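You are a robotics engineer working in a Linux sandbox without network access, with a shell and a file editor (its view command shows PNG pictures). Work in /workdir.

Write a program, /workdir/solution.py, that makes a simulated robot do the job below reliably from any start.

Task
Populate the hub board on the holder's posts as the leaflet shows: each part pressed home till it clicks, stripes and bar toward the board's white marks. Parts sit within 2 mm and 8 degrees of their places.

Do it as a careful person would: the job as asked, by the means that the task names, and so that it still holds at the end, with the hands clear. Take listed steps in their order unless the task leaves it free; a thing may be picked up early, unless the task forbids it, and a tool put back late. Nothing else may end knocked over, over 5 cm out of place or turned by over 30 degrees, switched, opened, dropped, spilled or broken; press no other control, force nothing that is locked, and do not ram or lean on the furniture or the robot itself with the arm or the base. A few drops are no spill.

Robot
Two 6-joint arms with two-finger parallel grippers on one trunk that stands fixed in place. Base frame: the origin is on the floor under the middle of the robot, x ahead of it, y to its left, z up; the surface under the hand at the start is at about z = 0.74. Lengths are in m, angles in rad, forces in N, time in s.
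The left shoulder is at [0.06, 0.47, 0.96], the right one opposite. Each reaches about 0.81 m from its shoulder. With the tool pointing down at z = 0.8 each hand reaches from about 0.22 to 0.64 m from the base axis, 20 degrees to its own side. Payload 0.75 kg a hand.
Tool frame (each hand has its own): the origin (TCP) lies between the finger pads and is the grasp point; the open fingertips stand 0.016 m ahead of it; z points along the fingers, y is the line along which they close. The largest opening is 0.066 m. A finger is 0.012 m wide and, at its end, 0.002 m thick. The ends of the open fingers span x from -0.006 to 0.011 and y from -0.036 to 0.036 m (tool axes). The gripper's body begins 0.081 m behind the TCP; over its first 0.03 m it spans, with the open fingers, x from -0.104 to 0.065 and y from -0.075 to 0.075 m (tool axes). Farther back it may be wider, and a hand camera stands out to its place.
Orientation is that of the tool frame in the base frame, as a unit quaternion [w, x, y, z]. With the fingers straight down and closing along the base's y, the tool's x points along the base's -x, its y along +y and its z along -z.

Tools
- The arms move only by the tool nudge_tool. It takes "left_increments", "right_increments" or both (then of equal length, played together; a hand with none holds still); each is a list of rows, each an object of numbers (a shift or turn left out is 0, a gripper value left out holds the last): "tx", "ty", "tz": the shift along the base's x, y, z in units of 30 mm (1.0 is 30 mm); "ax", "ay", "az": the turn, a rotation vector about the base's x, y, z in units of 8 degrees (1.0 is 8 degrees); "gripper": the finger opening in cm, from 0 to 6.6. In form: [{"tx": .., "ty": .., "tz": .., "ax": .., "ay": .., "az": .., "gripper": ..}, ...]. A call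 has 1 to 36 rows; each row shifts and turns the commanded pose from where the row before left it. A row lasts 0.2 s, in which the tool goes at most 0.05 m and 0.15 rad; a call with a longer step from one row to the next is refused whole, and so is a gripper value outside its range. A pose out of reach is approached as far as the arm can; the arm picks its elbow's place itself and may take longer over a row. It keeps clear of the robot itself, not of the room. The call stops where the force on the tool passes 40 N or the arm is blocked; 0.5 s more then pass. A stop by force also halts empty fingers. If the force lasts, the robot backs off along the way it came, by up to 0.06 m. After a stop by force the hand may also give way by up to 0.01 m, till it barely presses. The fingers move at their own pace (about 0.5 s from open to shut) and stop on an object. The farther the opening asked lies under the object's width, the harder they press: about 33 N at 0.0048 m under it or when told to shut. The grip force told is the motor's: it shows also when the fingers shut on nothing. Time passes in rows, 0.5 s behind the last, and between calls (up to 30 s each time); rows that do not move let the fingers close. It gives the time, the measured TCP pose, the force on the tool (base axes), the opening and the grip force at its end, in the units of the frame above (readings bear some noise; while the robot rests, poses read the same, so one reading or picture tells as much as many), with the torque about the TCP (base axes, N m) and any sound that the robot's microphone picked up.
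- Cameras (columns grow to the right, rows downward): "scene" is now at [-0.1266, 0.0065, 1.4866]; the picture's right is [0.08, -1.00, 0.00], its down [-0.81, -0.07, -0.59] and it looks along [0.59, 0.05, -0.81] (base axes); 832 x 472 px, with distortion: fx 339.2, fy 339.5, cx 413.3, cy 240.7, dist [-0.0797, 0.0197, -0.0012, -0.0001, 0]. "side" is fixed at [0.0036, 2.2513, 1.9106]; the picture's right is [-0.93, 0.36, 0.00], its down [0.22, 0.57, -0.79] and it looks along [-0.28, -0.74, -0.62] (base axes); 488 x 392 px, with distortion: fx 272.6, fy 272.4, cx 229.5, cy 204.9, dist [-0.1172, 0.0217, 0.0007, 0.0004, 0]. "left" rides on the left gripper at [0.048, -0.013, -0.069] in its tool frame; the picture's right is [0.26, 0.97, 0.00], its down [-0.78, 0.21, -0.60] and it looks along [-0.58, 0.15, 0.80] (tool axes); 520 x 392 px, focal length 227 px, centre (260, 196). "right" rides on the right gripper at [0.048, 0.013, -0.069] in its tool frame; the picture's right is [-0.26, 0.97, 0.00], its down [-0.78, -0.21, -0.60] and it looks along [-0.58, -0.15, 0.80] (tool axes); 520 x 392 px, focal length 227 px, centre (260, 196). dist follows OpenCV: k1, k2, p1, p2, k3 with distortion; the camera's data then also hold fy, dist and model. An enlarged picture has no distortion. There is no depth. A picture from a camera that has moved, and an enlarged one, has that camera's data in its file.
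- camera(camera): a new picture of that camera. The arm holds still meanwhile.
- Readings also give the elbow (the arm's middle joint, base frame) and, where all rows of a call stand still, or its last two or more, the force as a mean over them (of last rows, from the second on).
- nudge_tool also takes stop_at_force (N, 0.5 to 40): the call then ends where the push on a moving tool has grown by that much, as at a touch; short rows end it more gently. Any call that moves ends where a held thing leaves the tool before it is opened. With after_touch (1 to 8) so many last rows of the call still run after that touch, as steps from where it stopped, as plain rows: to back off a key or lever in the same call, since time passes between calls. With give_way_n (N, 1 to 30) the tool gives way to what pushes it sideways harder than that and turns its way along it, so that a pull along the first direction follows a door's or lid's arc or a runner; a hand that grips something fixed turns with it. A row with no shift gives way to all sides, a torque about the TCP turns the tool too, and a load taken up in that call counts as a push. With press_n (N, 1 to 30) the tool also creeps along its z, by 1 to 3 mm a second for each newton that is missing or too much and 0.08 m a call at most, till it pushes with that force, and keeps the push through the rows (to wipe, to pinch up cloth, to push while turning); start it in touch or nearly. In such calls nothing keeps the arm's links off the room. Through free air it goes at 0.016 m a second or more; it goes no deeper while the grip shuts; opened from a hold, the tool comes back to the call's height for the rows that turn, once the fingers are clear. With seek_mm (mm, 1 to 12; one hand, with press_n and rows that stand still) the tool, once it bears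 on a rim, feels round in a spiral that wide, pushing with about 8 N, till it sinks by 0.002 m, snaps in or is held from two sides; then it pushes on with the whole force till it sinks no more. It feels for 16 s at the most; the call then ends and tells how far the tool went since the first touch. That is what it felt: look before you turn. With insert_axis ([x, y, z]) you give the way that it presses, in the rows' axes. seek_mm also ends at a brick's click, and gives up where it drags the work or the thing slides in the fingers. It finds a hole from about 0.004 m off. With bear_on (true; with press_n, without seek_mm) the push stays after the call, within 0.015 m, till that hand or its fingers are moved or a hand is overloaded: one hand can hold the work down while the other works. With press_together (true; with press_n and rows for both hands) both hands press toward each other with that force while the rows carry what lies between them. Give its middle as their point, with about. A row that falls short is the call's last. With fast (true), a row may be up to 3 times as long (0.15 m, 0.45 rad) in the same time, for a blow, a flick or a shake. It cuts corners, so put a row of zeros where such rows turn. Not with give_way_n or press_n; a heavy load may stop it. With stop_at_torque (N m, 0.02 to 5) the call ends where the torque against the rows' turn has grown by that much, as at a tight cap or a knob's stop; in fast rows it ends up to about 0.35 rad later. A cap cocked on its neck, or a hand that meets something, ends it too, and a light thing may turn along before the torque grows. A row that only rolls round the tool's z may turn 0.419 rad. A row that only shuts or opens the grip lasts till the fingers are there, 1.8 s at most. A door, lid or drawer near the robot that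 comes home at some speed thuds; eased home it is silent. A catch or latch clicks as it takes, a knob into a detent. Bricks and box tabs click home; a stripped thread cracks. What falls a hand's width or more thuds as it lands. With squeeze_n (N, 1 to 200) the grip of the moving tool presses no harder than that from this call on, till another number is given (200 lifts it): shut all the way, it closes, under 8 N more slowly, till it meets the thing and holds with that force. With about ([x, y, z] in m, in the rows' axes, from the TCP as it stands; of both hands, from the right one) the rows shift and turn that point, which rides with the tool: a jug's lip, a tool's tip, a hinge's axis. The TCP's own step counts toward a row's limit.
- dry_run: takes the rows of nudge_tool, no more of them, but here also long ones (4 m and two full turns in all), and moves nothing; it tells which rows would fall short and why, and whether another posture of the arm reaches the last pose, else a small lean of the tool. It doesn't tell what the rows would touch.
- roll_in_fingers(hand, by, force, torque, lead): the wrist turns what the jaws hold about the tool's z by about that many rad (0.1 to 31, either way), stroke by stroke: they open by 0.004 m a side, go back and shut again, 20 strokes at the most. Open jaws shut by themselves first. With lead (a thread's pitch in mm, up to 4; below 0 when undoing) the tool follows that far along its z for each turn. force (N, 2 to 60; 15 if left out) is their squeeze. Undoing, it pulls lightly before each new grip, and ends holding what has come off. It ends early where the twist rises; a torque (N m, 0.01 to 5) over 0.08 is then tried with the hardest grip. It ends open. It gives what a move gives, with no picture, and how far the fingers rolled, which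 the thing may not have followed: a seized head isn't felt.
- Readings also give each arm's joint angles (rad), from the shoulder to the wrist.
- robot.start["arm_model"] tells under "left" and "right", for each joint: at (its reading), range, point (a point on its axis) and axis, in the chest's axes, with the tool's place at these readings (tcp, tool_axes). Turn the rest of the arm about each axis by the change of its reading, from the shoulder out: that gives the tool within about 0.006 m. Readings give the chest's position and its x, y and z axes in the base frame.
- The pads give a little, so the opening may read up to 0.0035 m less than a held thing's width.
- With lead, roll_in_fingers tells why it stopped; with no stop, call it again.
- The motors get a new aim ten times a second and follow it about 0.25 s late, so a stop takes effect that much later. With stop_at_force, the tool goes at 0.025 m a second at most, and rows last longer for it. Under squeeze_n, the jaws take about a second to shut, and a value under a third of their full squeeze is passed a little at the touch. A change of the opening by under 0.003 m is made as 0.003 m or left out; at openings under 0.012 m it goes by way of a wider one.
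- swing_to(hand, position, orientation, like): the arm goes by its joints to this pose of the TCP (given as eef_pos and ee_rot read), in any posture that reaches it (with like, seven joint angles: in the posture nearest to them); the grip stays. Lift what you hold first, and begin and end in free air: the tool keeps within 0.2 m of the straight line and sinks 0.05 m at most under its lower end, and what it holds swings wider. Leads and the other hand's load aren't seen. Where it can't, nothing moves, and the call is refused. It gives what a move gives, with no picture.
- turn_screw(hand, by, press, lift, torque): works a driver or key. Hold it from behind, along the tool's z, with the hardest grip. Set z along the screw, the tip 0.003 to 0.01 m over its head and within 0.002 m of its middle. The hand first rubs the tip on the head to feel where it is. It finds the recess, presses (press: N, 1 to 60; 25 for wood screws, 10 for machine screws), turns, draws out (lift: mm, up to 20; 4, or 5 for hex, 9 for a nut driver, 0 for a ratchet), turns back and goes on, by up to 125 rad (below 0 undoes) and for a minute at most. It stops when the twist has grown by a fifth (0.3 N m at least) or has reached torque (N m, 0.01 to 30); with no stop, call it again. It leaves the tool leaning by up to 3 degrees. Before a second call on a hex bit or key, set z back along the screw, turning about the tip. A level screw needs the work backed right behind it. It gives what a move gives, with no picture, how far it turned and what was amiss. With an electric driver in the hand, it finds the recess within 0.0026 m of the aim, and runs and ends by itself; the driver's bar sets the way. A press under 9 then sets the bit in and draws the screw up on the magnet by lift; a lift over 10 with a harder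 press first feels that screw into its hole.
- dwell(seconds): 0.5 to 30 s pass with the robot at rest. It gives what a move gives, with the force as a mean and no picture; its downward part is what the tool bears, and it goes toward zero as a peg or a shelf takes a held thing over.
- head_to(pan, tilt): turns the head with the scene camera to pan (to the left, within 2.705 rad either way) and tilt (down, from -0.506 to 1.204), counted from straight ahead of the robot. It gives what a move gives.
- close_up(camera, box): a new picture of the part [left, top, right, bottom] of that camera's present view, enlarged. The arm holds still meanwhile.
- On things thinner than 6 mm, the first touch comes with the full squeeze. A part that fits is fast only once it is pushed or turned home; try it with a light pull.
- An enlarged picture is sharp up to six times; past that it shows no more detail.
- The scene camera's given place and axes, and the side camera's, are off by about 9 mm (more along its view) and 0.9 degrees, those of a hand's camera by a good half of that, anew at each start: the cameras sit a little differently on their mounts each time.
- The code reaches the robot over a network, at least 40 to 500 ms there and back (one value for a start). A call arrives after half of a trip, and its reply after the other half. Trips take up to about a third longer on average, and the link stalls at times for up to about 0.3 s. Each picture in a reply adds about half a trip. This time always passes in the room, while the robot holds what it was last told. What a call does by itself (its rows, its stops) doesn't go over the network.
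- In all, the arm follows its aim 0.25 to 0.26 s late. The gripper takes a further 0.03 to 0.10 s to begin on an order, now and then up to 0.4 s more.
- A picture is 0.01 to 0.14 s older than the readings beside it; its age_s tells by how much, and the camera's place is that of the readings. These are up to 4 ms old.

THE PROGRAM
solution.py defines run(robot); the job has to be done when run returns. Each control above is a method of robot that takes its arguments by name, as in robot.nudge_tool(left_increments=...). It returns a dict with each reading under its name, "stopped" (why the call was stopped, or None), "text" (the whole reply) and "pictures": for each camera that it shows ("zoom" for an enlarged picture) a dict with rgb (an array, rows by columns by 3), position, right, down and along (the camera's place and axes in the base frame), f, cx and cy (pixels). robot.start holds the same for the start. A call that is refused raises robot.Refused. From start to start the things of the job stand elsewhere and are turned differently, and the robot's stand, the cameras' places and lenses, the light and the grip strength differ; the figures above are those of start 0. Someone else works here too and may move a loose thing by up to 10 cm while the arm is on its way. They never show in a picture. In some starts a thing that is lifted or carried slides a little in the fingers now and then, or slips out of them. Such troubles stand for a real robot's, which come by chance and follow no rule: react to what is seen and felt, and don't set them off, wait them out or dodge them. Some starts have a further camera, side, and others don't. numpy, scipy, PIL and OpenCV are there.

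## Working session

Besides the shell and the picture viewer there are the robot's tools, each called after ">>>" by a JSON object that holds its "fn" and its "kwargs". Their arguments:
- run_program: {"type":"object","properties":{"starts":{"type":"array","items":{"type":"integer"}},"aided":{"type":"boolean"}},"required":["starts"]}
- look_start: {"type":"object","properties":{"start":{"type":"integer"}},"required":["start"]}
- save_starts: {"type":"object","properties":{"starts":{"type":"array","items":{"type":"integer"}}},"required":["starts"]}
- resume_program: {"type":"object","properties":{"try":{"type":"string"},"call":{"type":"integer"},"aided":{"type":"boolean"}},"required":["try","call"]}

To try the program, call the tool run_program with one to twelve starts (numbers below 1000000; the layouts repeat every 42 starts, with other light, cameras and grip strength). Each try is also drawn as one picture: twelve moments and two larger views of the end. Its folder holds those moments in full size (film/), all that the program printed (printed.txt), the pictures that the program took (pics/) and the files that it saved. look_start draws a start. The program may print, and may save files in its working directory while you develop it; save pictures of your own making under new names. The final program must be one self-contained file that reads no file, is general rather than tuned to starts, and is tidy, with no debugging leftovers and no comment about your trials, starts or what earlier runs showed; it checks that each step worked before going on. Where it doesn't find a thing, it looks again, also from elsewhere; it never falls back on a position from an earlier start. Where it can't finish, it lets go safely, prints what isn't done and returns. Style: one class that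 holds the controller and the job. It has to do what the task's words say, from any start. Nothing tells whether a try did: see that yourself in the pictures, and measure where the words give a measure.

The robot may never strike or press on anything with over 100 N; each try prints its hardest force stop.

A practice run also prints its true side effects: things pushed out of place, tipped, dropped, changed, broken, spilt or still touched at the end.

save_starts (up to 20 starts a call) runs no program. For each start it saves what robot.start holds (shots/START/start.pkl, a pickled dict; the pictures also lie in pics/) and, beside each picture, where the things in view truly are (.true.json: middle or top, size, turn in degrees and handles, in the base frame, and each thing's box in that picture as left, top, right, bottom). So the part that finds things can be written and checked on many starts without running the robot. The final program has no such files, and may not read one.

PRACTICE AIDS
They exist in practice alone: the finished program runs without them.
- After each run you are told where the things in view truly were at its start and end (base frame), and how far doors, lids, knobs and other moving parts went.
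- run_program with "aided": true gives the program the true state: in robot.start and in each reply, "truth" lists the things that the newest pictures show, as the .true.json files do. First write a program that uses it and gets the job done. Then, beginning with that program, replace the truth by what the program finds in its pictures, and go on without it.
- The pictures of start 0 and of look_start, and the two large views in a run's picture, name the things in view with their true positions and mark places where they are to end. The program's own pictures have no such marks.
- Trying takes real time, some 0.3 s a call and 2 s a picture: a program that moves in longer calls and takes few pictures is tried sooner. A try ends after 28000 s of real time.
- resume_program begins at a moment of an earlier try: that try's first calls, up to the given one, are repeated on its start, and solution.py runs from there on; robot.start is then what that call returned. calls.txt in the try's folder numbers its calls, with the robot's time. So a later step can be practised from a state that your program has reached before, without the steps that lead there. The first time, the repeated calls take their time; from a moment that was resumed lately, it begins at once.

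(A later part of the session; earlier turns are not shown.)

```bash
cd /workdir; cat src/c_vision*
```

```text
# ---------------------------------------------------------------- pictures
# A picture has rgb, a camera matrix K and the camera's pose. A view is a piece of it, seen square on
# and scaled to mm at a point of interest, with its edge elements.

DARK_HUE = np.array([1.02, 1.005, .975])


def project(picture, points):
    p = apply(inverse(picture.camera), points) @ picture.K.T
    return p[..., :2] / p[..., 2:]


def on_plane(picture, pixels, height):
    rays = np.c_[pixels, np.ones(len(pixels))] @ (picture.camera[:3, :3] @ np.linalg.inv(picture.K)).T
    return picture.camera[:3, 3] + rays * (height - picture.camera[2, 3]) / rays[:, 2:]


def warp(picture, matrix, size, rgb=None):
    """The picture resampled by a map from new to old pixels, and where it has content."""
    rgb = picture.rgb.astype(np.float32) if rgb is None else rgb
    image = cv2.warpPerspective(rgb, matrix, size, flags=cv2.INTER_CUBIC | cv2.WARP_INVERSE_MAP,
                                borderMode=cv2.BORDER_REPLICATE)
    inside = cv2.warpPerspective(np.ones(rgb.shape[:2], np.uint8), matrix, size,
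                                 flags=cv2.INTER_NEAREST | cv2.WARP_INVERSE_MAP)
    return np.clip(image, 0, 255), cv2.erode(inside, np.ones((7, 7)))


def from_above(picture, plane, size):
    """A map of the picture on a plane, one pixel to the mm, with the plane's origin in its middle."""
    T = inverse(picture.camera) @ plane @ shift(np.r_[-np.array(size) / 2, 0])
    return warp(picture, picture.K @ T[:3, [0, 1, 3]], size)


def white_balance(rgb):
    """A matrix that takes a camera's colour cast off; the darker things in its picture are about grey."""
    colours = cv2.blur(rgb.astype(np.float32), (5, 5)).reshape(-1, 3) + 1
    level = colours.mean(1, keepdims=True)
    low, high = np.quantile(level, (.05, .2))
    return np.diag(DARK_HUE / np.median((colours / level)[(level[:, 0] >= low) & (level[:, 0] <= high)], 0))


def colour_match(rgb, colour):
    """From 1 where pixels have this colour to -1 where they do not."""
    r, g, b = np.moveaxis(rgb, -1, 0)
    total = r + g + b + 30
    value = {'red': lambda: np.minimum((r - g) / total - .17, .1 - (g - b) / total) / .04,
             'copper': lambda: np.minimum((r - g) / total - .12, (g - b) / total - .05) / .04,
             'blue': lambda: ((b - g) / total - .22) / .06,
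             'mat': lambda: ((b - r) / total - .07) / .04,
             'yellow': lambda: np.minimum((g - b) / total - .15, (r - g) / total + .03) / .04,
             'green': lambda: ((g - np.maximum(r, b)) / total - .04) / .04,
             'black': lambda: np.log(330 / total) / .3}[colour]()
    return np.clip(value, -1, 1)


def view_of(picture, point, half=22., doubt=.4):
    """The view of what lies within half of a point; doubt tells how far its aim may be off."""
    centre, n = picture.camera[:3, 3], 352
    camera, distance, pitch = frame(point - centre, picture.camera[:3, 0], centre), norm(point - centre), 2 * half / n
    K = np.array([[distance / pitch, 0, n / 2 - .5], [0, distance / pitch, n / 2 - .5], [0, 0, 1]])
    density, rgb = picture.K[0, 0] / K[0, 0], picture.rgb.astype(np.float32)
    if density > 1.2:
        rgb = cv2.GaussianBlur(rgb, (0, 0), .45 * density)
    image, inside = warp(picture, picture.K @ (inverse(picture.camera) @ camera)[:3, :3] @ np.linalg.inv(K), (n, n), rgb)
    blur = max(1., 1 / density)
    smooth = cv2.GaussianBlur(np.sqrt(image + 8), (0, 0), .9 * blur)
    gx, gy = (cv2.Sobel(smooth, -1, a, 1 - a) / 8 for a in (1, 0))
    xx, yy, xy = (gx * gx).sum(2), (gy * gy).sum(2), (gx * gy).sum(2)
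    slope = np.sqrt(np.hypot(xx - yy, 2 * xy))
    row, column = np.nonzero((slope > .03 / blur) & (inside > 0))
    normal = direction(.5 * np.arctan2(2 * xy, xx - yy)[row, column])[:, :2]
    far_before, before, peak, after, far_after = (
        map_coordinates(slope, [row + o * normal[:, 1], column + o * normal[:, 0]], order=1)
        for o in (-3.5 * blur, -1, 0, 1, 3.5 * blur))
    sharp = (peak - np.minimum(far_before, far_after)) * blur
    keep = (peak > before) & (peak >= after) & (sharp > max(.05, 3 * np.median(slope) * blur)) & (sharp > .45 * peak * blur)
    offset = (before - after) / (2 * (before + after - 2 * peak) - 1e-9)
    points = (np.c_[column, row] + offset[:, None] * normal - n / 2 + .5) * pitch
    return Record(camera=camera, distance=distance, half=half, pitch=pitch, image=image.astype(np.uint8), inside=inside,
                  points=np.vstack([points[keep], (999, 999)]), normals=np.vstack([normal[keep], (1, 0)]),
                  strength=np.r_[np.sqrt(np.minimum(sharp[keep] / .25, 1)), 0], trees={}, doubt=doubt,
                  screens=placed(inverse(camera), picture.screens))


def sample(view, layer, uv):
    index = np.clip(((uv + view.half) / view.pitch).astype(int), 0, len(layer) - 1)
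    return layer[index[..., 1], index[..., 0]]


def in_view(view, points):
    seen = apply(inverse(view.camera), points)
    return seen[..., :2] / seen[..., 2:] * view.distance


def within(corners, points, margin):
    """Whether points of a plane lie in the hull of some corners, widened by a margin."""
    sides = ConvexHull(corners).equations
    return (points @ sides[:, :2].T + sides[:, 2]).max(1) < margin


def fresh_views(pictures, point, known):
    """Views of a point, without the edges of known parts."""
    views = [view_of(picture, point, 26, .6) for picture in pictures]
    for view, (kind, T) in product(views, known):
        if norm(middle_of(kind, T) - point) < 45:
            view.strength *= ~within(in_view(view, apply(T, hull_points(kind))), view.points, .7)
    return views


def busyness(view, points):
    """The length of the edges round each point, as far as they do not all run the same way."""
    weight = np.exp(-cdist(in_view(view, points), view.points, 'sqeuclidean') / 72) * view.strength * view.pitch
    return weight.sum(1) - np.abs(weight @ (view.normals @ [1, 1j]) ** 2)


def in_sight(view, uv):
    return (np.abs(uv).max(-1) < view.half) * sample(view, view.inside, uv)


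def nearest_edge(view, uv, normals, scale):
    """Distance to, and index of, the view's nearest edge element of like direction."""
    def key(p, n):
        return np.concatenate([p, scale * (n[..., :1] ** 2 - n[..., 1:] ** 2), 2 * scale * n[..., :1] * n[..., 1:]], -1)
    if scale not in view.trees:
        view.trees[scale] = cKDTree(key(view.points, view.normals))
    distance, index = view.trees[scale].query(key(uv, normals), distance_upper_bound=2 * scale)
    return np.minimum(distance, 99), np.minimum(index, len(view.points) - 1)


def behind_solids(solids, points, rays):
    """Whether the rays from these points run into one of a model's solids."""
    hidden, skin = np.zeros(points.shape[:-1], bool), .12
    rays = np.where(np.abs(rays) < 1e-6, 1e-6, rays)
    for x, y, bottom, top, a, b in solids:
        p = points - np.float32([x, y, (bottom + top) / 2])
        halves = {2: (top - bottom) / 2, 0: a, 1: b} if b else {2: (top - bottom) / 2}
        spans = [(-p[..., i] / rays[..., i], (half - skin) / np.abs(rays[..., i])) for i, half in halves.items()]
        if not b:
            flat = (rays[..., :2] ** 2).sum(-1)
            middle = -(p * rays)[..., :2].sum(-1) / flat
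            square = middle ** 2 - ((p[..., :2] ** 2).sum(-1) - (a - skin) ** 2) / flat
            spans.append((middle, np.sign(square) * np.sqrt(np.abs(square))))
        hidden |= np.min([m + w for m, w in spans], 0) > np.maximum(np.max([m - w for m, w in spans], 0), 0)
    return hidden


def behind_screens(screens, eye, points, skin=.25):
    """Whether points are hidden from an eye by a convex screen such as a finger."""
    rays = (points - eye).astype(np.float32)
    hidden = np.zeros(rays.shape[:-1], bool)
    for normals, offsets in screens:
        slope = rays @ normals.T.astype(np.float32)
        cut = (offsets - skin - eye @ normals.T).astype(np.float32) / np.where(np.abs(slope) < 1e-6, 1e-6, slope)
        hidden |= np.minimum(np.where(slope > 0, cut, 9).min(-1), .994) > np.where(slope < 0, cut, 0).max(-1)
    return hidden


def draw(model, T, view):
    """Places, normals, visible weights and camera coordinates of a model's edges at the poses T."""
    edges, local = model.edges, (inverse(view.camera) @ T).astype(np.float32)
    rays = inverse(local)[:, None, :3, 3].astype(np.float32) - edges[:, :3]
    points = edges[:, :3] + edges[:, 6:7] * unit(np.cross(edges[:, 3:6], rays))
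    seen = points @ local[:, :3, :3].transpose(0, 2, 1) + local[:, None, :3, 3]
    tangent = edges[:, 3:6] @ local[:, :3, :3].transpose(0, 2, 1)
    uv = seen[..., :2] / seen[..., 2:]
    along = tangent[..., :2] - uv * tangent[..., 2:]
    hidden = behind_solids(model.solids, points, rays) | behind_screens(view.screens, ORIGIN, seen)
    weight = edges[:, 7] * norm(along) * ~hidden
    facing = (unit(edges[model.plain:, :3] * [1, 1, 0]) * unit(rays[:, model.plain:])).sum(-1)
    weight[:, model.plain:] *= np.clip(3 * facing - .6, 0, 1)
    return uv * view.distance, unit(along)[..., ::-1] * [-1, 1], weight, seen


def repeated(uv, normals, weight, seen):
    """Which of the drawn edge elements lie on nearer ones, so that they tell nothing more."""
    i, j = cKDTree(uv).query_pairs(.9, output_type='ndarray').T
    same = ((weight[i] * weight[j] > 0) & (np.abs(seen[i, 2] - seen[j, 2]) > 2)
            & (np.abs(((uv[i] - uv[j]) * normals[i]).sum(1)) < .3) & (np.abs((normals[i] * normals[j]).sum(1)) > .95))
    return np.isin(np.arange(len(uv)), np.where(seen[i, 2] > seen[j, 2], i, j)[same])


def paint_score(model, T, views):
    """How well the model's patches of colour agree with the views; white and dim count against the first patch."""
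    score = np.zeros(len(T))
    for view in views:
        local, base = inverse(view.camera) @ T, None
        for colour, weight, patch in model.paint:
            seen, normals = apply(local, patch[:, :3]), patch[:, 3:] @ local[:, :3, :3].transpose(0, 2, 1)
            uv = seen[..., :2] / seen[..., 2:] * view.distance
            facing = np.maximum(-(normals * unit(seen)).sum(-1) - .2, 0)
            facing = facing * in_sight(view, uv) * ~behind_screens(view.screens, ORIGIN, seen, -.4)
            rgb = sample(view, view.image, uv).astype(float)
            level = np.log(rgb.min(-1) + 10)
            if base is None:
                match, base = colour_match(rgb, colour), ((facing * level).sum(1) + 1.2) / (facing.sum(1) + .3)
            else:
                match = np.clip((level - base[:, None] - .45) / .3, -1, 1)
                match = match if colour == 'white' else -2 * np.maximum(match, 0)
            score += weight * (facing * match).sum(1) / np.maximum(facing.sum(1), .15 * len(patch))
    return score


def refine(model, T, views, widths=(1, 1, .6, .6, .35, .35, .2, .2), doubt=None):
    """Draw the poses T onto the views' edges; doubt is their covariance (turn, then shift).

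    The results come best first, each with its score and the share of its edges that were found.
    """
    start, T, n = T, T.copy(), 6 + 2 * len(views)
    prior = np.diag(np.r_[np.zeros(6), np.repeat([(.15 / view.doubt) ** 2 for view in views], 2)])
    prior = np.tile(prior, (len(T), 1, 1))
    if doubt is not None:
        prior[:, :6, :6] = .15 ** 2 * np.linalg.inv(doubt)
    state = np.zeros((len(T), n))
    for width in np.multiply(widths, max(views[0].pitch / .15, 1)):
        middle = apply(T, model.middle)
        state[:, :6] = np.c_[twist(T @ inverse(start)), middle - apply(start, model.middle)]
        A, b = prior + np.diag([20.] * 3 + [.5] * (n - 3)), -(prior @ state[..., None])[..., 0]
        found, total, matches = 0, 0, []
        for i, view in enumerate(views):
            uv, normals, weight, seen = draw(model, T, view)
            uv = uv + state[:, None, 6 + 2 * i:8 + 2 * i]
            weight = weight * in_sight(view, uv)
            distance, index, use = np.full(weight.shape, 99.), np.zeros(weight.shape, int), weight > 0
            distance[use], index[use] = nearest_edge(view, uv[use], normals[use], max(1.5 * width, .4))
            pull = np.exp(-.5 * (distance / width) ** 2) * view.strength[index] * weight
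            across = np.concatenate([normals, -(normals * uv).sum(-1, keepdims=True) / view.distance], -1)
            across = across * view.distance / seen[..., 2:] @ view.camera[:3, :3].T
            J = np.zeros(weight.shape + (n,))
            J[..., :3], J[..., 3:6] = np.cross(apply(view.camera, seen) - middle[:, None], across), across
            J[..., 6 + 2 * i:8 + 2 * i] = normals
            A += (J * pull[..., None]).transpose(0, 2, 1) @ J
            b += np.einsum('hn,hnj->hj', pull * ((view.points[index] - uv) * normals).sum(-1), J)
            found, total = found + pull.sum(1), total + weight.sum(1)
            matches.append((pull - .25 * weight, uv, normals, weight, seen))
        step = np.linalg.solve(A, b[..., None])[..., 0]
        T, state = shift(step[:, 3:6]) @ about(turn(step[:, :3]), middle) @ T, state + step
    score = np.sum([[gain @ ~repeated(*drawn) for gain, *drawn in zip(*match)] for match in matches], 0)
    score += paint_score(model, T, views) - 20 * np.einsum('hi,hij,hj->h', state, prior, state)
    return [Record(pose=T[i], score=score[i], share=found[i] / (total[i] + 1e-6), length=total[i])
            for i in np.argsort(-score)]


def fit_maps(model, T, view, cell, k):
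    """For each pose, how well a model fits a view when it is shifted across it by up to k cells each way."""
    n, templates = int(2 * view.half / cell), []
    uv = np.stack(np.meshgrid(*[(np.arange(n) + .5) * cell - view.half] * 2), -1)
    shape, turns = (8, n, n, 2), direction(np.arange(8) * np.pi / 8)[:, None, None, :2]
    distance, index = nearest_edge(view, np.broadcast_to(uv, shape), np.broadcast_to(turns, shape), cell * 4 / 3)
    field = (np.exp(-.5 * (distance / cell) ** 2) * view.strength[index] - .3) * in_sight(view, uv)
    field = np.pad(field.astype(np.float32), ((0, 0), (k, k), (k, k)))
    for batch in batches(T):
        uv, normals, weight, _ = draw(model, T[batch], view)
        i, j = np.nonzero(weight * (np.abs(uv).max(-1) < view.half))
        x, y = np.clip(((uv[i, j] + view.half) / cell).astype(int), 0, n - 1).T
        way = np.round(np.arctan2(normals[i, j, 1], normals[i, j, 0]) * 8 / np.pi).astype(int) % 8
        templates.append(sparse.csr_matrix((weight[i, j].astype(np.float32), (i, (way * n + y) * n + x)),
                                           (len(uv), 8 * n * n)))
    template, windows = sparse.vstack(templates), np.lib.stride_tricks.sliding_window_view(field, (2 * k + 1,) * 2, (1, 2))
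    return np.stack([template @ windows[..., row, :].reshape(8 * n * n, -1) for row in range(2 * k + 1)], 1)


def search(model, T, views, reach, cell=.75, keep=16):
    """The most promising of the poses T, each shifted by up to reach to where it fits best."""
    k = int(np.ceil(reach / cell))
    steps = np.stack(grid(*[np.arange(-k, k + 1)] * 3), -1)
    steps = steps[norm(steps) <= k]
    maps = [(fit_maps(model, T, view, cell, k), *np.round(steps @ view.camera[:3, :2]).astype(int).T + k) for view in views]
    T, merit, chosen = T.copy(), np.zeros(len(T)), []
    for batch in batches(T):
        scores = sum(fits[batch, y, x] for fits, x, y in maps) - .1 * norm(steps).astype(np.float32)
        T[batch] = shift(steps[scores.argmax(1)] * cell) @ T[batch]
        merit[batch] = scores.max(1) + paint_score(model, T[batch], views)
    for i in np.argsort(-merit)[:40 * keep]:
        if len(chosen) < keep and all(np.sum(T[i, :3, :3] * T[j, :3, :3]) < 2.92 for j in chosen):
            chosen.append(i)
    return T[chosen]


def register(view, model, T, reach):
    """The shift of a view, across its line of sight, by which a model shows in it; and the edge length found."""
    uv, normals, weight, _ = (a[0] for a in draw(model, T[None], view))
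    use = weight * in_sight(view, uv) > 0
    uv, normals, weight = uv[use], normals[use], weight[use]
    cell = max(.25, reach / 7)
    steps = np.stack(grid(*[np.arange(-reach, reach + .01, cell)] * 2), -1)[:, None]
    distance, index = nearest_edge(view, uv + steps, np.broadcast_to(normals, (len(steps),) + uv.shape), 2 * cell)
    offset = steps[np.argmax(np.exp(-.5 * (distance / cell) ** 2) * view.strength[index] @ weight), 0]
    for width in (cell, cell / 2, cell / 2, .15 + cell / 9, .1 + cell / 9):
        distance, index = nearest_edge(view, uv + offset, normals, max(2 * width, .4))
        pull = np.exp(-.5 * (distance / width) ** 2) * view.strength[index] * weight
        error = ((view.points[index] - uv - offset) * normals).sum(1)
        offset = offset + np.linalg.solve(normals.T * pull @ normals + .2 * np.eye(2), normals.T @ (pull * error))
    return view.camera[:3, :2] @ offset, np.linalg.eigvalsh(normals.T * pull @ normals)[0]


def track(model, T, views, reach, doubt):
    """The fit next to a pose, which first slides, as level as may be, to where the views show it."""
    seen = np.cumsum([register(view, model, T, reach)[0] for view in views], 0)
    across = np.cumsum([view.camera[:3, :2] @ view.camera[:3, :2].T for view in views], 0) + np.diag([0, 0, .01])
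    return refine(model, shift([*np.linalg.solve(across, seen[..., None])[..., 0], ORIGIN]) @ T, views, doubt=doubt)[0]


def identify(views, point, kinds, leaning):
    """The best fit of a part of one of these kinds that lies, or may also lean, near a point."""
    fits = [Record(score=-np.inf, share=0)]
    for kind in kinds:
        colour, model, T = PARTS[kind].colour, part_model(kind), resting_attitudes(kind)
        if not colour or max((colour_match(view.image.astype(float), colour) > 0).mean() for view in views) > .003:
            if leaning:
                T = np.concatenate([T, pose(Rotation.random(1500, random_state=0).as_matrix())])
            fit = refine(model, search(model, shift(point - middle_of(kind, T)) @ T, views, 9), views)[0]
            if fit.share > .44:
                T = search(model, shift(middle_of(kind, fit.pose) - middle_of(kind, T)) @ T, views, 6, keep=8)
                fit = refine(model, np.concatenate([T, lookalikes(kind, fit.pose)]), views)[0]
            fits.append(Record(kind=kind, pose=fit.pose, score=fit.score / len(views), share=fit.share))
    return max(fits, key=lambda fit: fit.score)


def dark_spots(picture, radius):
    level = np.log(picture.rgb.astype(np.float32).sum(2) + 20)
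    level = cv2.GaussianBlur(level, (0, 0), max(.7, .45 * radius))
    disc = cv2.getStructuringElement(cv2.MORPH_ELLIPSE, (2 * int(2 * radius) + 3,) * 2)
    depth = cv2.morphologyEx(level, cv2.MORPH_CLOSE, disc) - level
    floor = np.maximum(3 * cv2.blur(depth, (int(16 * radius) + 1,) * 2), .22)
    y, x = np.add(np.nonzero(((depth == cv2.dilate(depth, np.ones((3, 3)))) & (depth > floor))[3:-3, 3:-3]), 3)
    sides = ((depth[y, x - 1], depth[y, x + 1]), (depth[y - 1, x], depth[y + 1, x]))
    return np.c_[x, y] + np.stack([(a - b) / (2 * (a + b - 2 * depth[y, x]) - 1e-6) for a, b in sides], -1)


def find_holes(picture, holes, plate):
    """The camera's pose in the frame of a plate that lies roughly as given, from its pattern of holes."""
    local = Record(camera=inverse(plate) @ picture.camera, K=picture.K)
    spots = dark_spots(picture, .7 * picture.K[0, 0] / inverse(local.camera)[2, 3])
    flat = on_plane(local, spots, 0)[:, :2]
    flat, guesses, best = flat[norm(flat) < 110], [], None
    if len(flat) < 12:
        return None
    for angle, scale in product(np.radians(np.arange(-9, 10, 1.5)), np.arange(.82, 1.19, .03)):
        pattern = scale * apply(spin(EZ, angle), holes)
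        steps = (flat[:, None] - pattern[:, :2]).reshape(-1, 2)
        cells = (steps[np.abs(steps).max(1) < 40] // 2 + 20).astype(int) @ [40, 1]
        votes = cv2.blur(np.bincount(cells, minlength=1600).reshape(40, 40).astype(np.float32), (2, 2))
        peaks = (votes * (votes == cv2.dilate(votes, np.ones((9, 9))))).ravel()
        guesses += [(peaks[i], pattern + np.r_[2 * np.array(divmod(i, 40)) - 40, 0]) for i in np.argsort(-peaks)[:3]]
    tree, seen_from = cKDTree(spots), inverse(local.camera)
    for _, pattern in sorted(guesses, key=lambda guess: -guess[0])[:60]:
        uv, r, t = project(local, pattern), twist(seen_from)[:, None], seen_from[:3, 3:].copy()
        for gate in (7, 5, 4, 3, 2, 1.2, 1.2):
            distance, index = tree.query(uv)
            near = distance < gate
            if near.sum() < 12:
                break
            _, r, t = cv2.solvePnP(holes[near], spots[index[near]], picture.K, None, r, t, True)
            uv = cv2.projectPoints(holes, r, t, picture.K, None)[0][:, 0]
        else:
            score = np.exp(-2 * distance ** 2).sum()
            if score > (best.score if best else .6 * len(holes)):
                best = Record(score=score, camera=inverse(shift(t[:, 0]) @ turn(r[:, 0])), centre=holes[near].mean(0))
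    return best


def find_corners(picture, colour, size, near, extent=(800, 640)):
    """The corners of a rectangle of this colour and size that lies in the plane of the pose near, or None."""
    image, inside = from_above(picture, near, extent)
    mask = cv2.morphologyEx(((colour_match(image, colour) > 0) * inside).astype(np.uint8), cv2.MORPH_OPEN, np.ones((3, 3)))
    mask, found = cv2.morphologyEx(mask, cv2.MORPH_CLOSE, np.ones((5, 5))), []
    for contour in cv2.findContours(mask, cv2.RETR_EXTERNAL, cv2.CHAIN_APPROX_NONE)[0]:
        centre, sides, angle = cv2.minAreaRect(contour)
        quarters = round(angle / 90)
        sides = np.roll(sides, quarters)
        misfit = np.abs(sides / size - 1).max()
        if misfit < .13:
            found.append((misfit, shift([*centre, 0]) @ spin(EZ, np.radians(angle - 90 * quarters)), sides, contour[:, 0]))
    if not found:
        return None
    _, T, sides, contour = min(found, key=lambda plate: plate[0])
    points, lines = apply(inverse(T), np.c_[contour, 0 * contour[:, 0]])[:, :2], []
    for axis, sign in ((1, -1), (0, 1), (1, 1), (0, -1)):
        along, out = points[:, 1 - axis], sign * points[:, axis]
        slope, level = grid(np.linspace(-.06, .06, 41), sides[axis] / 2 - np.arange(0, 14, .5))
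        best = np.argmax(np.exp(-(out - level[:, None] - slope[:, None] * along) ** 2).sum(1))
        lines.append(np.r_[np.roll([sign, -slope[best]], axis), -level[best] - .5])
    corners = np.cross(np.roll(lines, 1, 0), lines)
    return apply(near @ shift(np.r_[-np.array(extent) / 2, 0]) @ T, corners / corners[:, 2:] - EZ)


def plate_pose(corners):
    return frame(EZ, corners[1] + corners[2] - corners[0] - corners[3], corners.mean(0))


def camera_by_corners(picture, seen, true):
    """The pose from which a picture was taken, given where it seems to show some corners and where they are."""
    start = inverse(picture.camera)
    _, r, t = cv2.solvePnP(true, project(picture, seen), picture.K, None, twist(start)[:, None], start[:3, 3:].copy(), True)
    return inverse(shift(t[:, 0]) @ turn(r[:, 0]))


def find_clutter(picture, mat, size):
    """The outlines of large things that lie on the table beside the mat."""
    image, inside = from_above(picture, mat, size)
    u, v = np.abs(np.meshgrid(*[np.arange(n) - n / 2 for n in size]))
    beside = (inside > 0) & (u > MAT_SIZE[0] / 2 + 8) & (v < 215)
    level = np.log(cv2.GaussianBlur(image, (0, 0), 2) + 15)
    level -= np.median(level[beside & (u < MAT_SIZE[0] / 2 + 70)], 0)
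    mask = (beside & (np.ptp(level, axis=2) > .35)).astype(np.uint8)
    mask = cv2.morphologyEx(cv2.morphologyEx(mask, cv2.MORPH_OPEN, np.ones((7, 7))), cv2.MORPH_CLOSE, np.ones((5, 5)))
    contours = [c[:, 0] for c in cv2.findContours(mask, cv2.RETR_EXTERNAL, cv2.CHAIN_APPROX_SIMPLE)[0]
                if cv2.contourArea(c) > 1500]
    return [apply(mat, np.c_[c - np.array(size) / 2, 0 * c[:, 0]]) for c in contours]


def shades(picture, plane, size):
    """A map of a picture on a plane, in logarithms and with its colours stressed; and where it has content."""
    image, inside = from_above(picture, plane, size)
    level = np.log(cv2.GaussianBlur(image, (0, 0), .8) + 15)
    return level + 1.5 * (level - level.mean(2, keepdims=True)), inside


def odd_spots(picture, plane, size):
    """A map of how much each place on a plane differs from the lines of background that run through it."""
    level, inside = shades(picture, plane, size)
    odd = np.min([norm(level - median_filter(level, shape)) for shape in ((51, 1, 1), (1, 51, 1))], 0)
    return cv2.GaussianBlur(np.minimum(odd, .5) * inside, (0, 0), 2.5)


def changed_spots(before, after, plane, size):
    """A map of how much each place on a plane differs between two pictures from the same camera."""
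    change = cv2.GaussianBlur(shades(after, plane, size)[0] - shades(before, plane, size)[0], (0, 0), 1.2)
    return cv2.GaussianBlur(np.minimum(norm(change), .5), (0, 0), 2.5)
```

```bash
cd /workdir; grep -n "def board_model" -B2 -A32 src/b_kit*; grep -n "^STEPS\|^SEATS\|^PARTS" -A14 src/b_kit* | head -70; cat dev/driver.py; cat dev/wrap.py; cat build.sh
```

```text
193-
194-@lru_cache(None)
195:def board_model(filled=()):
196-    """The board's print and headers, with the parts that fill these seats standing in the way."""
197-    feet = [np.r_[CHIP_SEAT, 0] + s * HEADER_OFFSET * EY for s in (-1, 1)]
198-    edges = [box(HEADER_SIZE, foot, .7) for foot in feet] + [ring(4., post, .5) for post in POSTS]
199-    edges += [rectangle(BOARD_SIZE, ORIGIN, .2, 2.)]
200-    for kind, u, v in SEATS:
201-        part, centre = PARTS[kind], np.array([u, v, 0.])
202-        for size in (np.array(part.outline) + margin * len(part.outline) for margin in (-.2, .2)):
203-            edges += [rectangle(size, centre, .4) if len(size) == 2 else ring(size[0], centre, .4, step=1.5)]
204-        if kind != 'chip':
205-            for places, r, weight in ((part.pins, part.hole[1], 1), (part.fine, .5, .3)):
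206-                for x, y in places:
207-                    edges += [ring(r, centre + (x, y, 0), 2), ring(r + .6, centre + (x, y, 0), weight)]
208-    solids = [block(HEADER_SIZE, foot) for foot in feet]
209-    for seat in filled:
210-        x, y, low, high, a, b = block(PARTS[seat[0]].size, seat_pose(seat)[:3, 3] - .3 * EZ)
211-        solids.append((x, y, low, high, a, 0 if PARTS[seat[0]].round else b))
212-    return edge_model(edges, solids)
213-
214-
215-def finger_model(gap):
216-    edges, corners = [], ((0, 0), (1, 0), (1, 1), (0, 1))
217-    for side, i in product((-1, 1), range(4)):
218-        end = finger_point(side, gap, *corners[i], 0.)
219-        edges += [line(finger_point(side, gap, *corners[i - 1], 0.), end, 1.5, step=.9),
220-                  line(end, finger_point(side, gap, *corners[i], 16.), .7)]
221-    return edge_model(edges, middle=TIP)
222-
223-
224-@lru_cache(None)
225-def holder_model():
226-    thickness = HOLDER_TOP - MAT_TOP
227-    return edge_model([box((*HOLDER_SIZE, thickness), -thickness * EZ)], [block((*HOLDER_SIZE, thickness), -thickness * EZ)])
23:PARTS = {name: Record(**{'round': False, 'fine': [], 'turns': 1, 'colour': None, **data}) for name, data in dict(
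24-    chip=dict(size=(22, 19, 4.1), pins=[(2.54 * (i - 3.5), s * HEADER_OFFSET) for i in range(8) for s in (-1, 1)],
25-              hole=(.34, .5), outline=(23.8, 20.8), colour='green'),
26-    crystal=dict(size=(10.3, 4, 13), pins=pair(2.44), hole=(.37, .65), outline=(12.6, 5.9), turns=2),
27-    fuse=dict(size=(8.4, 4, 8.55), pins=pair(2.54), hole=(.38, .65), outline=(9.9, 5.8), turns=2, colour='red'),
28-    small_cap=dict(size=(7.8, 7.8, 12.25), pins=pair(1.75), hole=(.35, .65), outline=(5.7,), round=True, colour='blue'),
29-    coil=dict(size=(12, 12, 14), pins=pair(3.75), hole=(.42, .65), outline=(6.75,), round=True, turns=2,
30-              colour='copper'),
31-    large_cap=dict(size=(12.2, 12.2, 20.3), pins=pair(2.5), hole=(.4, .65), outline=(7.95,), round=True,
32-                   colour='black'),
33-    jack=dict(size=(10.05, 10, 14.1), pins=pair(3.2) + [(0, 3.2)], hole=(.68, .9), outline=(11.5, 11.4),
34-              colour='black'),
35-    host=dict(size=(12, 10.9, 15.55), pins=pair(5.4), fine=list(product((-1.25, 1.25), (1.2, 3.4))),
36-              hole=(.64, .9), outline=(13.4, 12.3)),
37-    usb=dict(size=(14.25, 6.2, 14.5), pins=pair(6.5), fine=[(x, 2) for x in (-3.5, -1, 1, 3.5)],
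--
44:STEPS = [[('chip', *CHIP_SEAT), ('crystal', 0, 16)],
45-         [('fuse', u, -23) for u in COLUMNS],
46-         [('small_cap', u, -4) for u in COLUMNS],
47-         [('coil', 30, 17), ('large_cap', -30, 17)],
48-         [('jack', 37, 41), ('host', -37, 41)],
49-         [('usb', u, -42) for u in COLUMNS]]
50:SEATS = [seat for step in STEPS for seat in step]
51-
52-
53-def pin_length(kind):
54-    return CHIP_PIN_LENGTH if kind == 'chip' else PIN_LENGTH
55-
56-
57-def seat_pose(seat):
58-    """Where a part sits when it is home, in the board's frame."""
59-    kind, u, v = seat
60-    return shift([u, v, HEADER_SIZE[2] if kind == 'chip' else 0])
61-
62-
63-def hole_pattern(seats):
64-    return np.array([(u + x, v + y, 0) for kind, u, v in seats for x, y in PARTS[kind].pins + PARTS[kind].fine])
import sys; sys.path.insert(0,'/workdir/dev')
from wrap import *
def run(robot): Dev(robot).explore()
"""dev wrapper: logs calls/pictures, checkpoints"""
import sys,os,traceback,resource,faulthandler; sys.path.insert(0,'/workdir/dev')
from dbg import *
import main
class Counted:
    def __init__(s,robot,n=0): s._r=robot; s.n=n; s.start=robot.start; s.Refused=robot.Refused; s.last=robot.start
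    def __getattr__(s,k):
        f=getattr(s._r,k)
        def g(**kw):
            r=f(**kw); s.n+=1; s.last=r; return r
        return g
def fmt(T): return '%s h%.0f'%(np.round(T[:3,3],1),np.degrees(heading(T)))
class Dev(HubAssembler):
    def __init__(s,robot,ck=None):
        faulthandler.enable(open('fault.txt','w')); s.moves=[]; s.t0=time.time(); s.L=open('log.txt','w',buffering=1); s.depth=0; s.fits=[]; s.keep=True
        if ck:
            n,st=pickle.load(open(ck,'rb')); s.robot=Counted(robot,n); s.__dict__.update({'last_survey':None,**st}); s.map_room(); s.head=HubAssembler.picture(s,'scene')
        else: super().__init__(Counted(robot))
        for name in('refine',):
            f=getattr(main,name); f=getattr(f,'orig',f)
            def g(model,T,views,*a,f=f,**k):
                r=f(model,T,views,*a,**k); s.fits.append((model,r[0],views)); s.fits=s.fits[-20:]; return r
            g.orig=f; setattr(main,name,g)
    def log(s,*a): print('%d t%.0f'%(s.robot.n,s.reply['t']),*a,s.peak(),file=s.L)
    def peak(s):
        m=resource.getrusage(resource.RUSAGE_SELF).ru_maxrss//1024
        return ''
    def picture(s,camera,point=None,span=None):
        if time.time()-s.t0>7300: raise KeyboardInterrupt('real time')
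        p=super().picture(camera,point,span); p.hand=camera; p.n=s.robot.n; p.point=point; p.truth=s.robot.last.get('truth')
        if camera in HANDS: p.tool=s.tool(camera); p.gap=s.arms[camera].gap; p.tools={h:(s.tool(h),s.arms[h].gap,copy.deepcopy(s.arms[h].part)) for h in HANDS}
        if s.keep: pickle.dump(p,open('p%04d.pkl'%p.n,'wb'))
        return p
    def send(s,hand,aims=(),gap=None,rest=0):
        a=s.arms[hand]; q0=a.q.copy(); aim0=a.aim.copy()
        try: super().send(hand,aims,gap,rest)
        finally:
            s.moves.append(dict(n=s.robot.n,t=s.reply['t'],h=hand,q0=q0,aim0=aim0,aims=np.array(aims),q=a.q.copy(),F=a.force,gap=a.gap,tool=s.tool(hand),bias=a.bias))
            for l in s.reply['text'].split('\n'):
                if not l.startswith(('t:','left_','right_','chest','head','left joints allow','right joints allow','stops so far')): s.log('TEXT',l[:300])
    def settle(s,hand,T,way,tol,*a):
        n=len(s.moves)
        try: return super().settle(hand,T,way,tol,*a)
        finally: s.log('  settle',hand[0],tol,' '.join('%.1f,%.1f,%.1f'%tuple(apply(m['tool'],TIP)-apply(T,TIP)) for m in s.moves[n:]))
    def shot(s,tag,fit=None):
        model,f,views=fit or s.fits[-1]
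        cv2.imwrite('f%04d_%s.jpg'%(s.robot.n,tag),np.hstack([np.vstack([v.image[...,::-1],overlay(v,[(model,f.pose)])]) for v in views]))
    def examine(s,point,kinds):
        s.fits=[]; r,b=super().examine(point,kinds)
        best=sorted(s.fits,key=lambda f:-f[1].score/len(f[2]))
        name={id(part_model(k)):k for k in PARTS}
        s.log('examine',point.round(),r and '%s %s %s beside %.2f'%(r.kind,middle_of(r.kind,r.pose).round(1),r.pose[2,:3].round(2),b.strength),' '.join('%s:%.0f/%.2f'%(name[id(m)],f.score/len(v),f.share) for m,f,v in best[:3]))
        if best: s.shot('ex',best[0])
        s.fits=[]
        return r,b
    def sight_board(s,b): r=super().sight_board(b); s.log('board',r is not None and (fmt(r),r[2,:2].round(3))); return r
    def sight_holder(s): r=super().sight_holder(); s.log('holder',fmt(r),s.fits[-1][1].share); s.shot('holder'); return r
    def fit_fingers(s,h): super().fit_fingers(h); F=s.arms[h].fingers; s.log('fingers',h,apply(F,TIP)-TIP,twist(F),[round(f[1].share,2) for f in s.fits[-2:]]); s.shot('fing')
    def fit_hold(s,hand,views,*a):
        p=s.arms[hand].part; h0=p.hold.copy(); n=len(s.fits); r=super().fit_hold(hand,views,*a); f=s.fits[-1][1]
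        s.log('  hold'+'B'*len(a),hand[0],p.kind,r,'views',len(views),'share %.2f len %.0f'%(f.share,f.length),'d',middle_of(p.kind,p.hold)-middle_of(p.kind,h0),'rot',twist(p.hold@inverse(h0)),'mid',middle_of(p.kind,p.hold),'gap %.1f'%s.arms[hand].gap,'bite',np.ravel(bite(p.kind,p.hold[None])))
        cv2.imwrite('f%04d_hold.jpg'%s.robot.n,np.hstack([np.vstack([v.image[...,::-1],overlay(v,[(part_model(p.kind),s.tool(hand)@p.hold if r else f.pose),(finger_model(s.arms[hand].gap),s.tool(hand))]+[(board_model(s.filled),s.plates['board'])]*(v.doubt==.08))]) for v in views])); return r
    def pick_up(s,plan):
        k=plan.pick; s.log('PICK',plan.hand,plan.part.kind,middle_of(plan.part.kind,plan.part.pose).round(),'cost %.1f own %.1f'%(plan.cost,k.cost),'rough'*plan.rough,'tilt %.0f'%np.degrees(np.arccos(-k.tool[2,2])),'hz %.2f'%k.hold[2,2],'w',k.width,k.travel,'bite',np.ravel(bite(plan.part.kind,k.hold[None])))
        super().pick_up(plan)
    def close_on(s,hand,T,width,*a):
        if s.fits: s.log('  last fit %.2f'%s.fits[-1][1].share); s.shot('close')
        try: super().close_on(hand,T,width,*a)
        finally: s.log('  closed gap %.1f for %.1f'%(s.arms[hand].gap,width),'err',apply(inverse(T)@s.tool(hand),TIP)-TIP,twist(inverse(T)@s.tool(hand)))
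    def put_down(s,hand): s.log('PUT',hand); super().put_down(hand)
    def hand_over(s,g,m): s.log('HANDOVER from',g,'cost %.1f offer %.1f'%(m.cost,m.offer.cost),'at',s.tool(g,m.q)[:3,3].round(),'w',m.offer.width); super().hand_over(g,m)
    def insert(s,hand,seat,o):
        s.log('INSERT',hand,seat,'cost %.1f tilt %.0f q3 %.2f'%(o.cost,np.degrees(np.arccos(-o.tool[2,2])),s.solve(hand,o.tool)[2]),'travel',o.travel); super().insert(hand,seat,o); s.log('  inserted',seat in s.filled,len(s.filled))
    def measure_at_seat(s,hand,seat,*a):
        b=s.plates['board']; s.fits=[]
        try: return super().measure_at_seat(hand,seat,*a)
        finally:
            D=inverse(b)@s.plates['board']; O=min((inverse(T)@s.tool(hand)@s.arms[hand].part.hold for T in s.seat_poses(seat)),key=lambda D:norm(twist(D)))
            s.log('  board d',D[:3,3],twist(D)*1e3,'share',s.fits and round(s.fits[0][1].share,2),'| tips',apply(O,-pin_length(seat[0])*EZ),'rot',twist(O))
    def feel_in(s,hand,home,w):
        n=len(s.moves); p=s.arms[hand].part
        try: super().feel_in(hand,home,w)
        finally: s.log('  feel',' '.join('%.1f,%.1f,%.1f/%.0f/%.0fN'%(*(apply(m['tool']@p.hold,-pin_length(p.kind)*EZ)-home[:3,3]),1e3*twist(inverse(home)@m['tool']@p.hold)[2],m['F'][2]) for m in s.moves[n:]))
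    def press(s,hand,point,way,*k):
        n=len(s.moves); a=apply(s.tool(hand),point)
        try: super().press(hand,point,way,*k)
        finally: s.log('  press way %.1f'%way,' '.join('%.1f,%.1f,%.1f/%.0fN'%(*(apply(m['tool'],point)-a),m['F'][2]) for m in s.moves[n:]))
    def persist(s,tries,step,*a):
        def f(*a):
            try: return step(*a)
            except (RuntimeError,ValueError,s.robot.Refused) as e:
                s.log('TROUBLE',e)
                if type(e) is not RuntimeError: s.log(traceback.format_exc())
                raise
            finally:
                if s.robot.n!=getattr(s,'lastck',-1): s.lastck=s.robot.n; s.checkpoint(step.__name__)
        super().persist(tries,f,*a)
    def survey(s,*a):
        n=len(s.loose); s.log('SURVEY',a and a[1:]); super().survey(*a); s.log('  surveyed',n,'->',len(s.loose),dict(s.missing())); return True
    def comb(s,points,wanted):
        if s.missing().keys()&wanted: s.log('COMB',len(points),np.round(points[0]),wanted)
        super().comb(points,wanted)
    def press_on_top(s,*a): s.log('TOP PRESS'); super().press_on_top(*a)
    def advance(s,seat):
        if getattr(s,'lastseat',None)!=seat: s.lastseat=seat; s.log('STAGE',seat,dict(s.missing()))
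        return super().advance(seat)
    def inspect(s):
        s.log('STAGE inspect'); n=len(s.filled)
        try: return super().inspect()
        finally: s.log('  inspected',n,len(s.filled))
    def calibrate(s): s.log('STAGE calibrate'); return super().calibrate()
    def explore(s,limit=7000,seats=None):
        import shutil; shutil.copy('/workdir/dev/main.py','main_used.txt'); s.deadline=limit
        try:
            if seats is None: s.assemble()
            else:
                for seat in s.open_seats()[:seats]: s.persist(36,s.advance,seat)
        except Exception: s.log(traceback.format_exc()); s.checkpoint('err'); print('CRASH')
        s.log('END',len(s.filled)); print('filled',len(s.filled))
    def state(s): return {k:v for k,v in s.__dict__.items() if k not in('robot','L','moves','t0','fits','depth','keep','reliefs','ground','head','last_survey')}
    def checkpoint(s,name):
        pickle.dump((s.robot.n,s.state()),open('ck_%04d_%s.pkl'%(s.robot.n,name),'wb')); pickle.dump(s.moves,open('moves.pkl','wb'))
        s.log('CK real %.0f'%(time.time()-s.t0))
import copy
#!/bin/sh
cd /workdir; cat src/*.py > dev/main.py
```

```bash
cd /workdir; ls runs | tail -20; for d in runs/051_*; do echo $d $(ls $d/pics/*.png | wc -l) $(tail -1 $d/calls.txt | cut -c1-80); tail -40 $d/calls.txt | awk '{print $2, $3}' | grep -c close_up; done; sed -n '1462,1486p' runs/051_start641991/calls.txt | cut -c1-150; cat tmp/ed.py
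```

```text
049_start244
049_start247
049_start248
049_start249
049_start250
049_start41
050_start244
050_start249
051_start140958
051_start163351
051_start166969
051_start199589
051_start224045
051_start303800
051_start610882
051_start641991
051_start678041
051_start730159
051_start803539
051_start824602
runs/051_start140958 491 1812 3818.6 s nudge_tool
0
runs/051_start163351 446 1654 3829.5 s nudge_tool
0
runs/051_start166969 357 1394 3448.5 s nudge_tool
0
runs/051_start199589 348 1417 2973.5 s nudge_tool
0
runs/051_start224045 309 1271 2687.3 s nudge_tool
0
runs/051_start303800 362 1452 3003.5 s nudge_tool
0
runs/051_start610882 501 2014 4655.1 s nudge_tool
0
runs/051_start641991 1276 3381 8775.3 s nudge_tool
0
runs/051_start678041 356 1407 3193.2 s nudge_tool
0
runs/051_start730159 685 2098 4865.1 s nudge_tool
0
runs/051_start803539 347 1309 2934.4 s nudge_tool
0
runs/051_start824602 454 1552 3757.3 s nudge_tool
0
1462 3277.3 s close_up
1463 3277.6 s close_up
1464 3279.3 s nudge_tool
1465 3280.4 s nudge_tool
1466 3281.6 s nudge_tool
1467 3282.7 s nudge_tool
1468 3283.8 s nudge_tool
1469 3285.5 s nudge_tool
1470 3287.8 s nudge_tool
1471 3289.9 s nudge_tool
1472 3290.2 s close_up
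1473 3294.8 s nudge_tool
1474 3295.0 s close_up
1475 3300.6 s nudge_tool
1476 3300.8 s close_up
1477 3301.5 s close_up
1478 3305.7 s nudge_tool
1479 3305.9 s close_up
1480 3306.4 s close_up
1481 3312.0 s nudge_tool
1482 3317.6 s nudge_tool
1483 3317.8 s close_up
1484 3321.9 s nudge_tool
1485 3322.1 s close_up
1486 3326.0 s nudge_tool
import os
def path(p): return '/workdir/src/'+[f for f in os.listdir('/workdir/src') if f.startswith(p)][0] if len(p)==1 else p
def sub(p,a,b,n=1):
    p=path(p); s=open(p).read(); assert a in s,(p,a[:60]); open(p,'w').write(s.replace(a,b,n))
def between(p,a,b,new):
    p=path(p); s=open(p).read(); i=s.index(a); k=s.index(b,i) if b else len(s); open(p,'w').write(s[:i]+new+s[k:])
```

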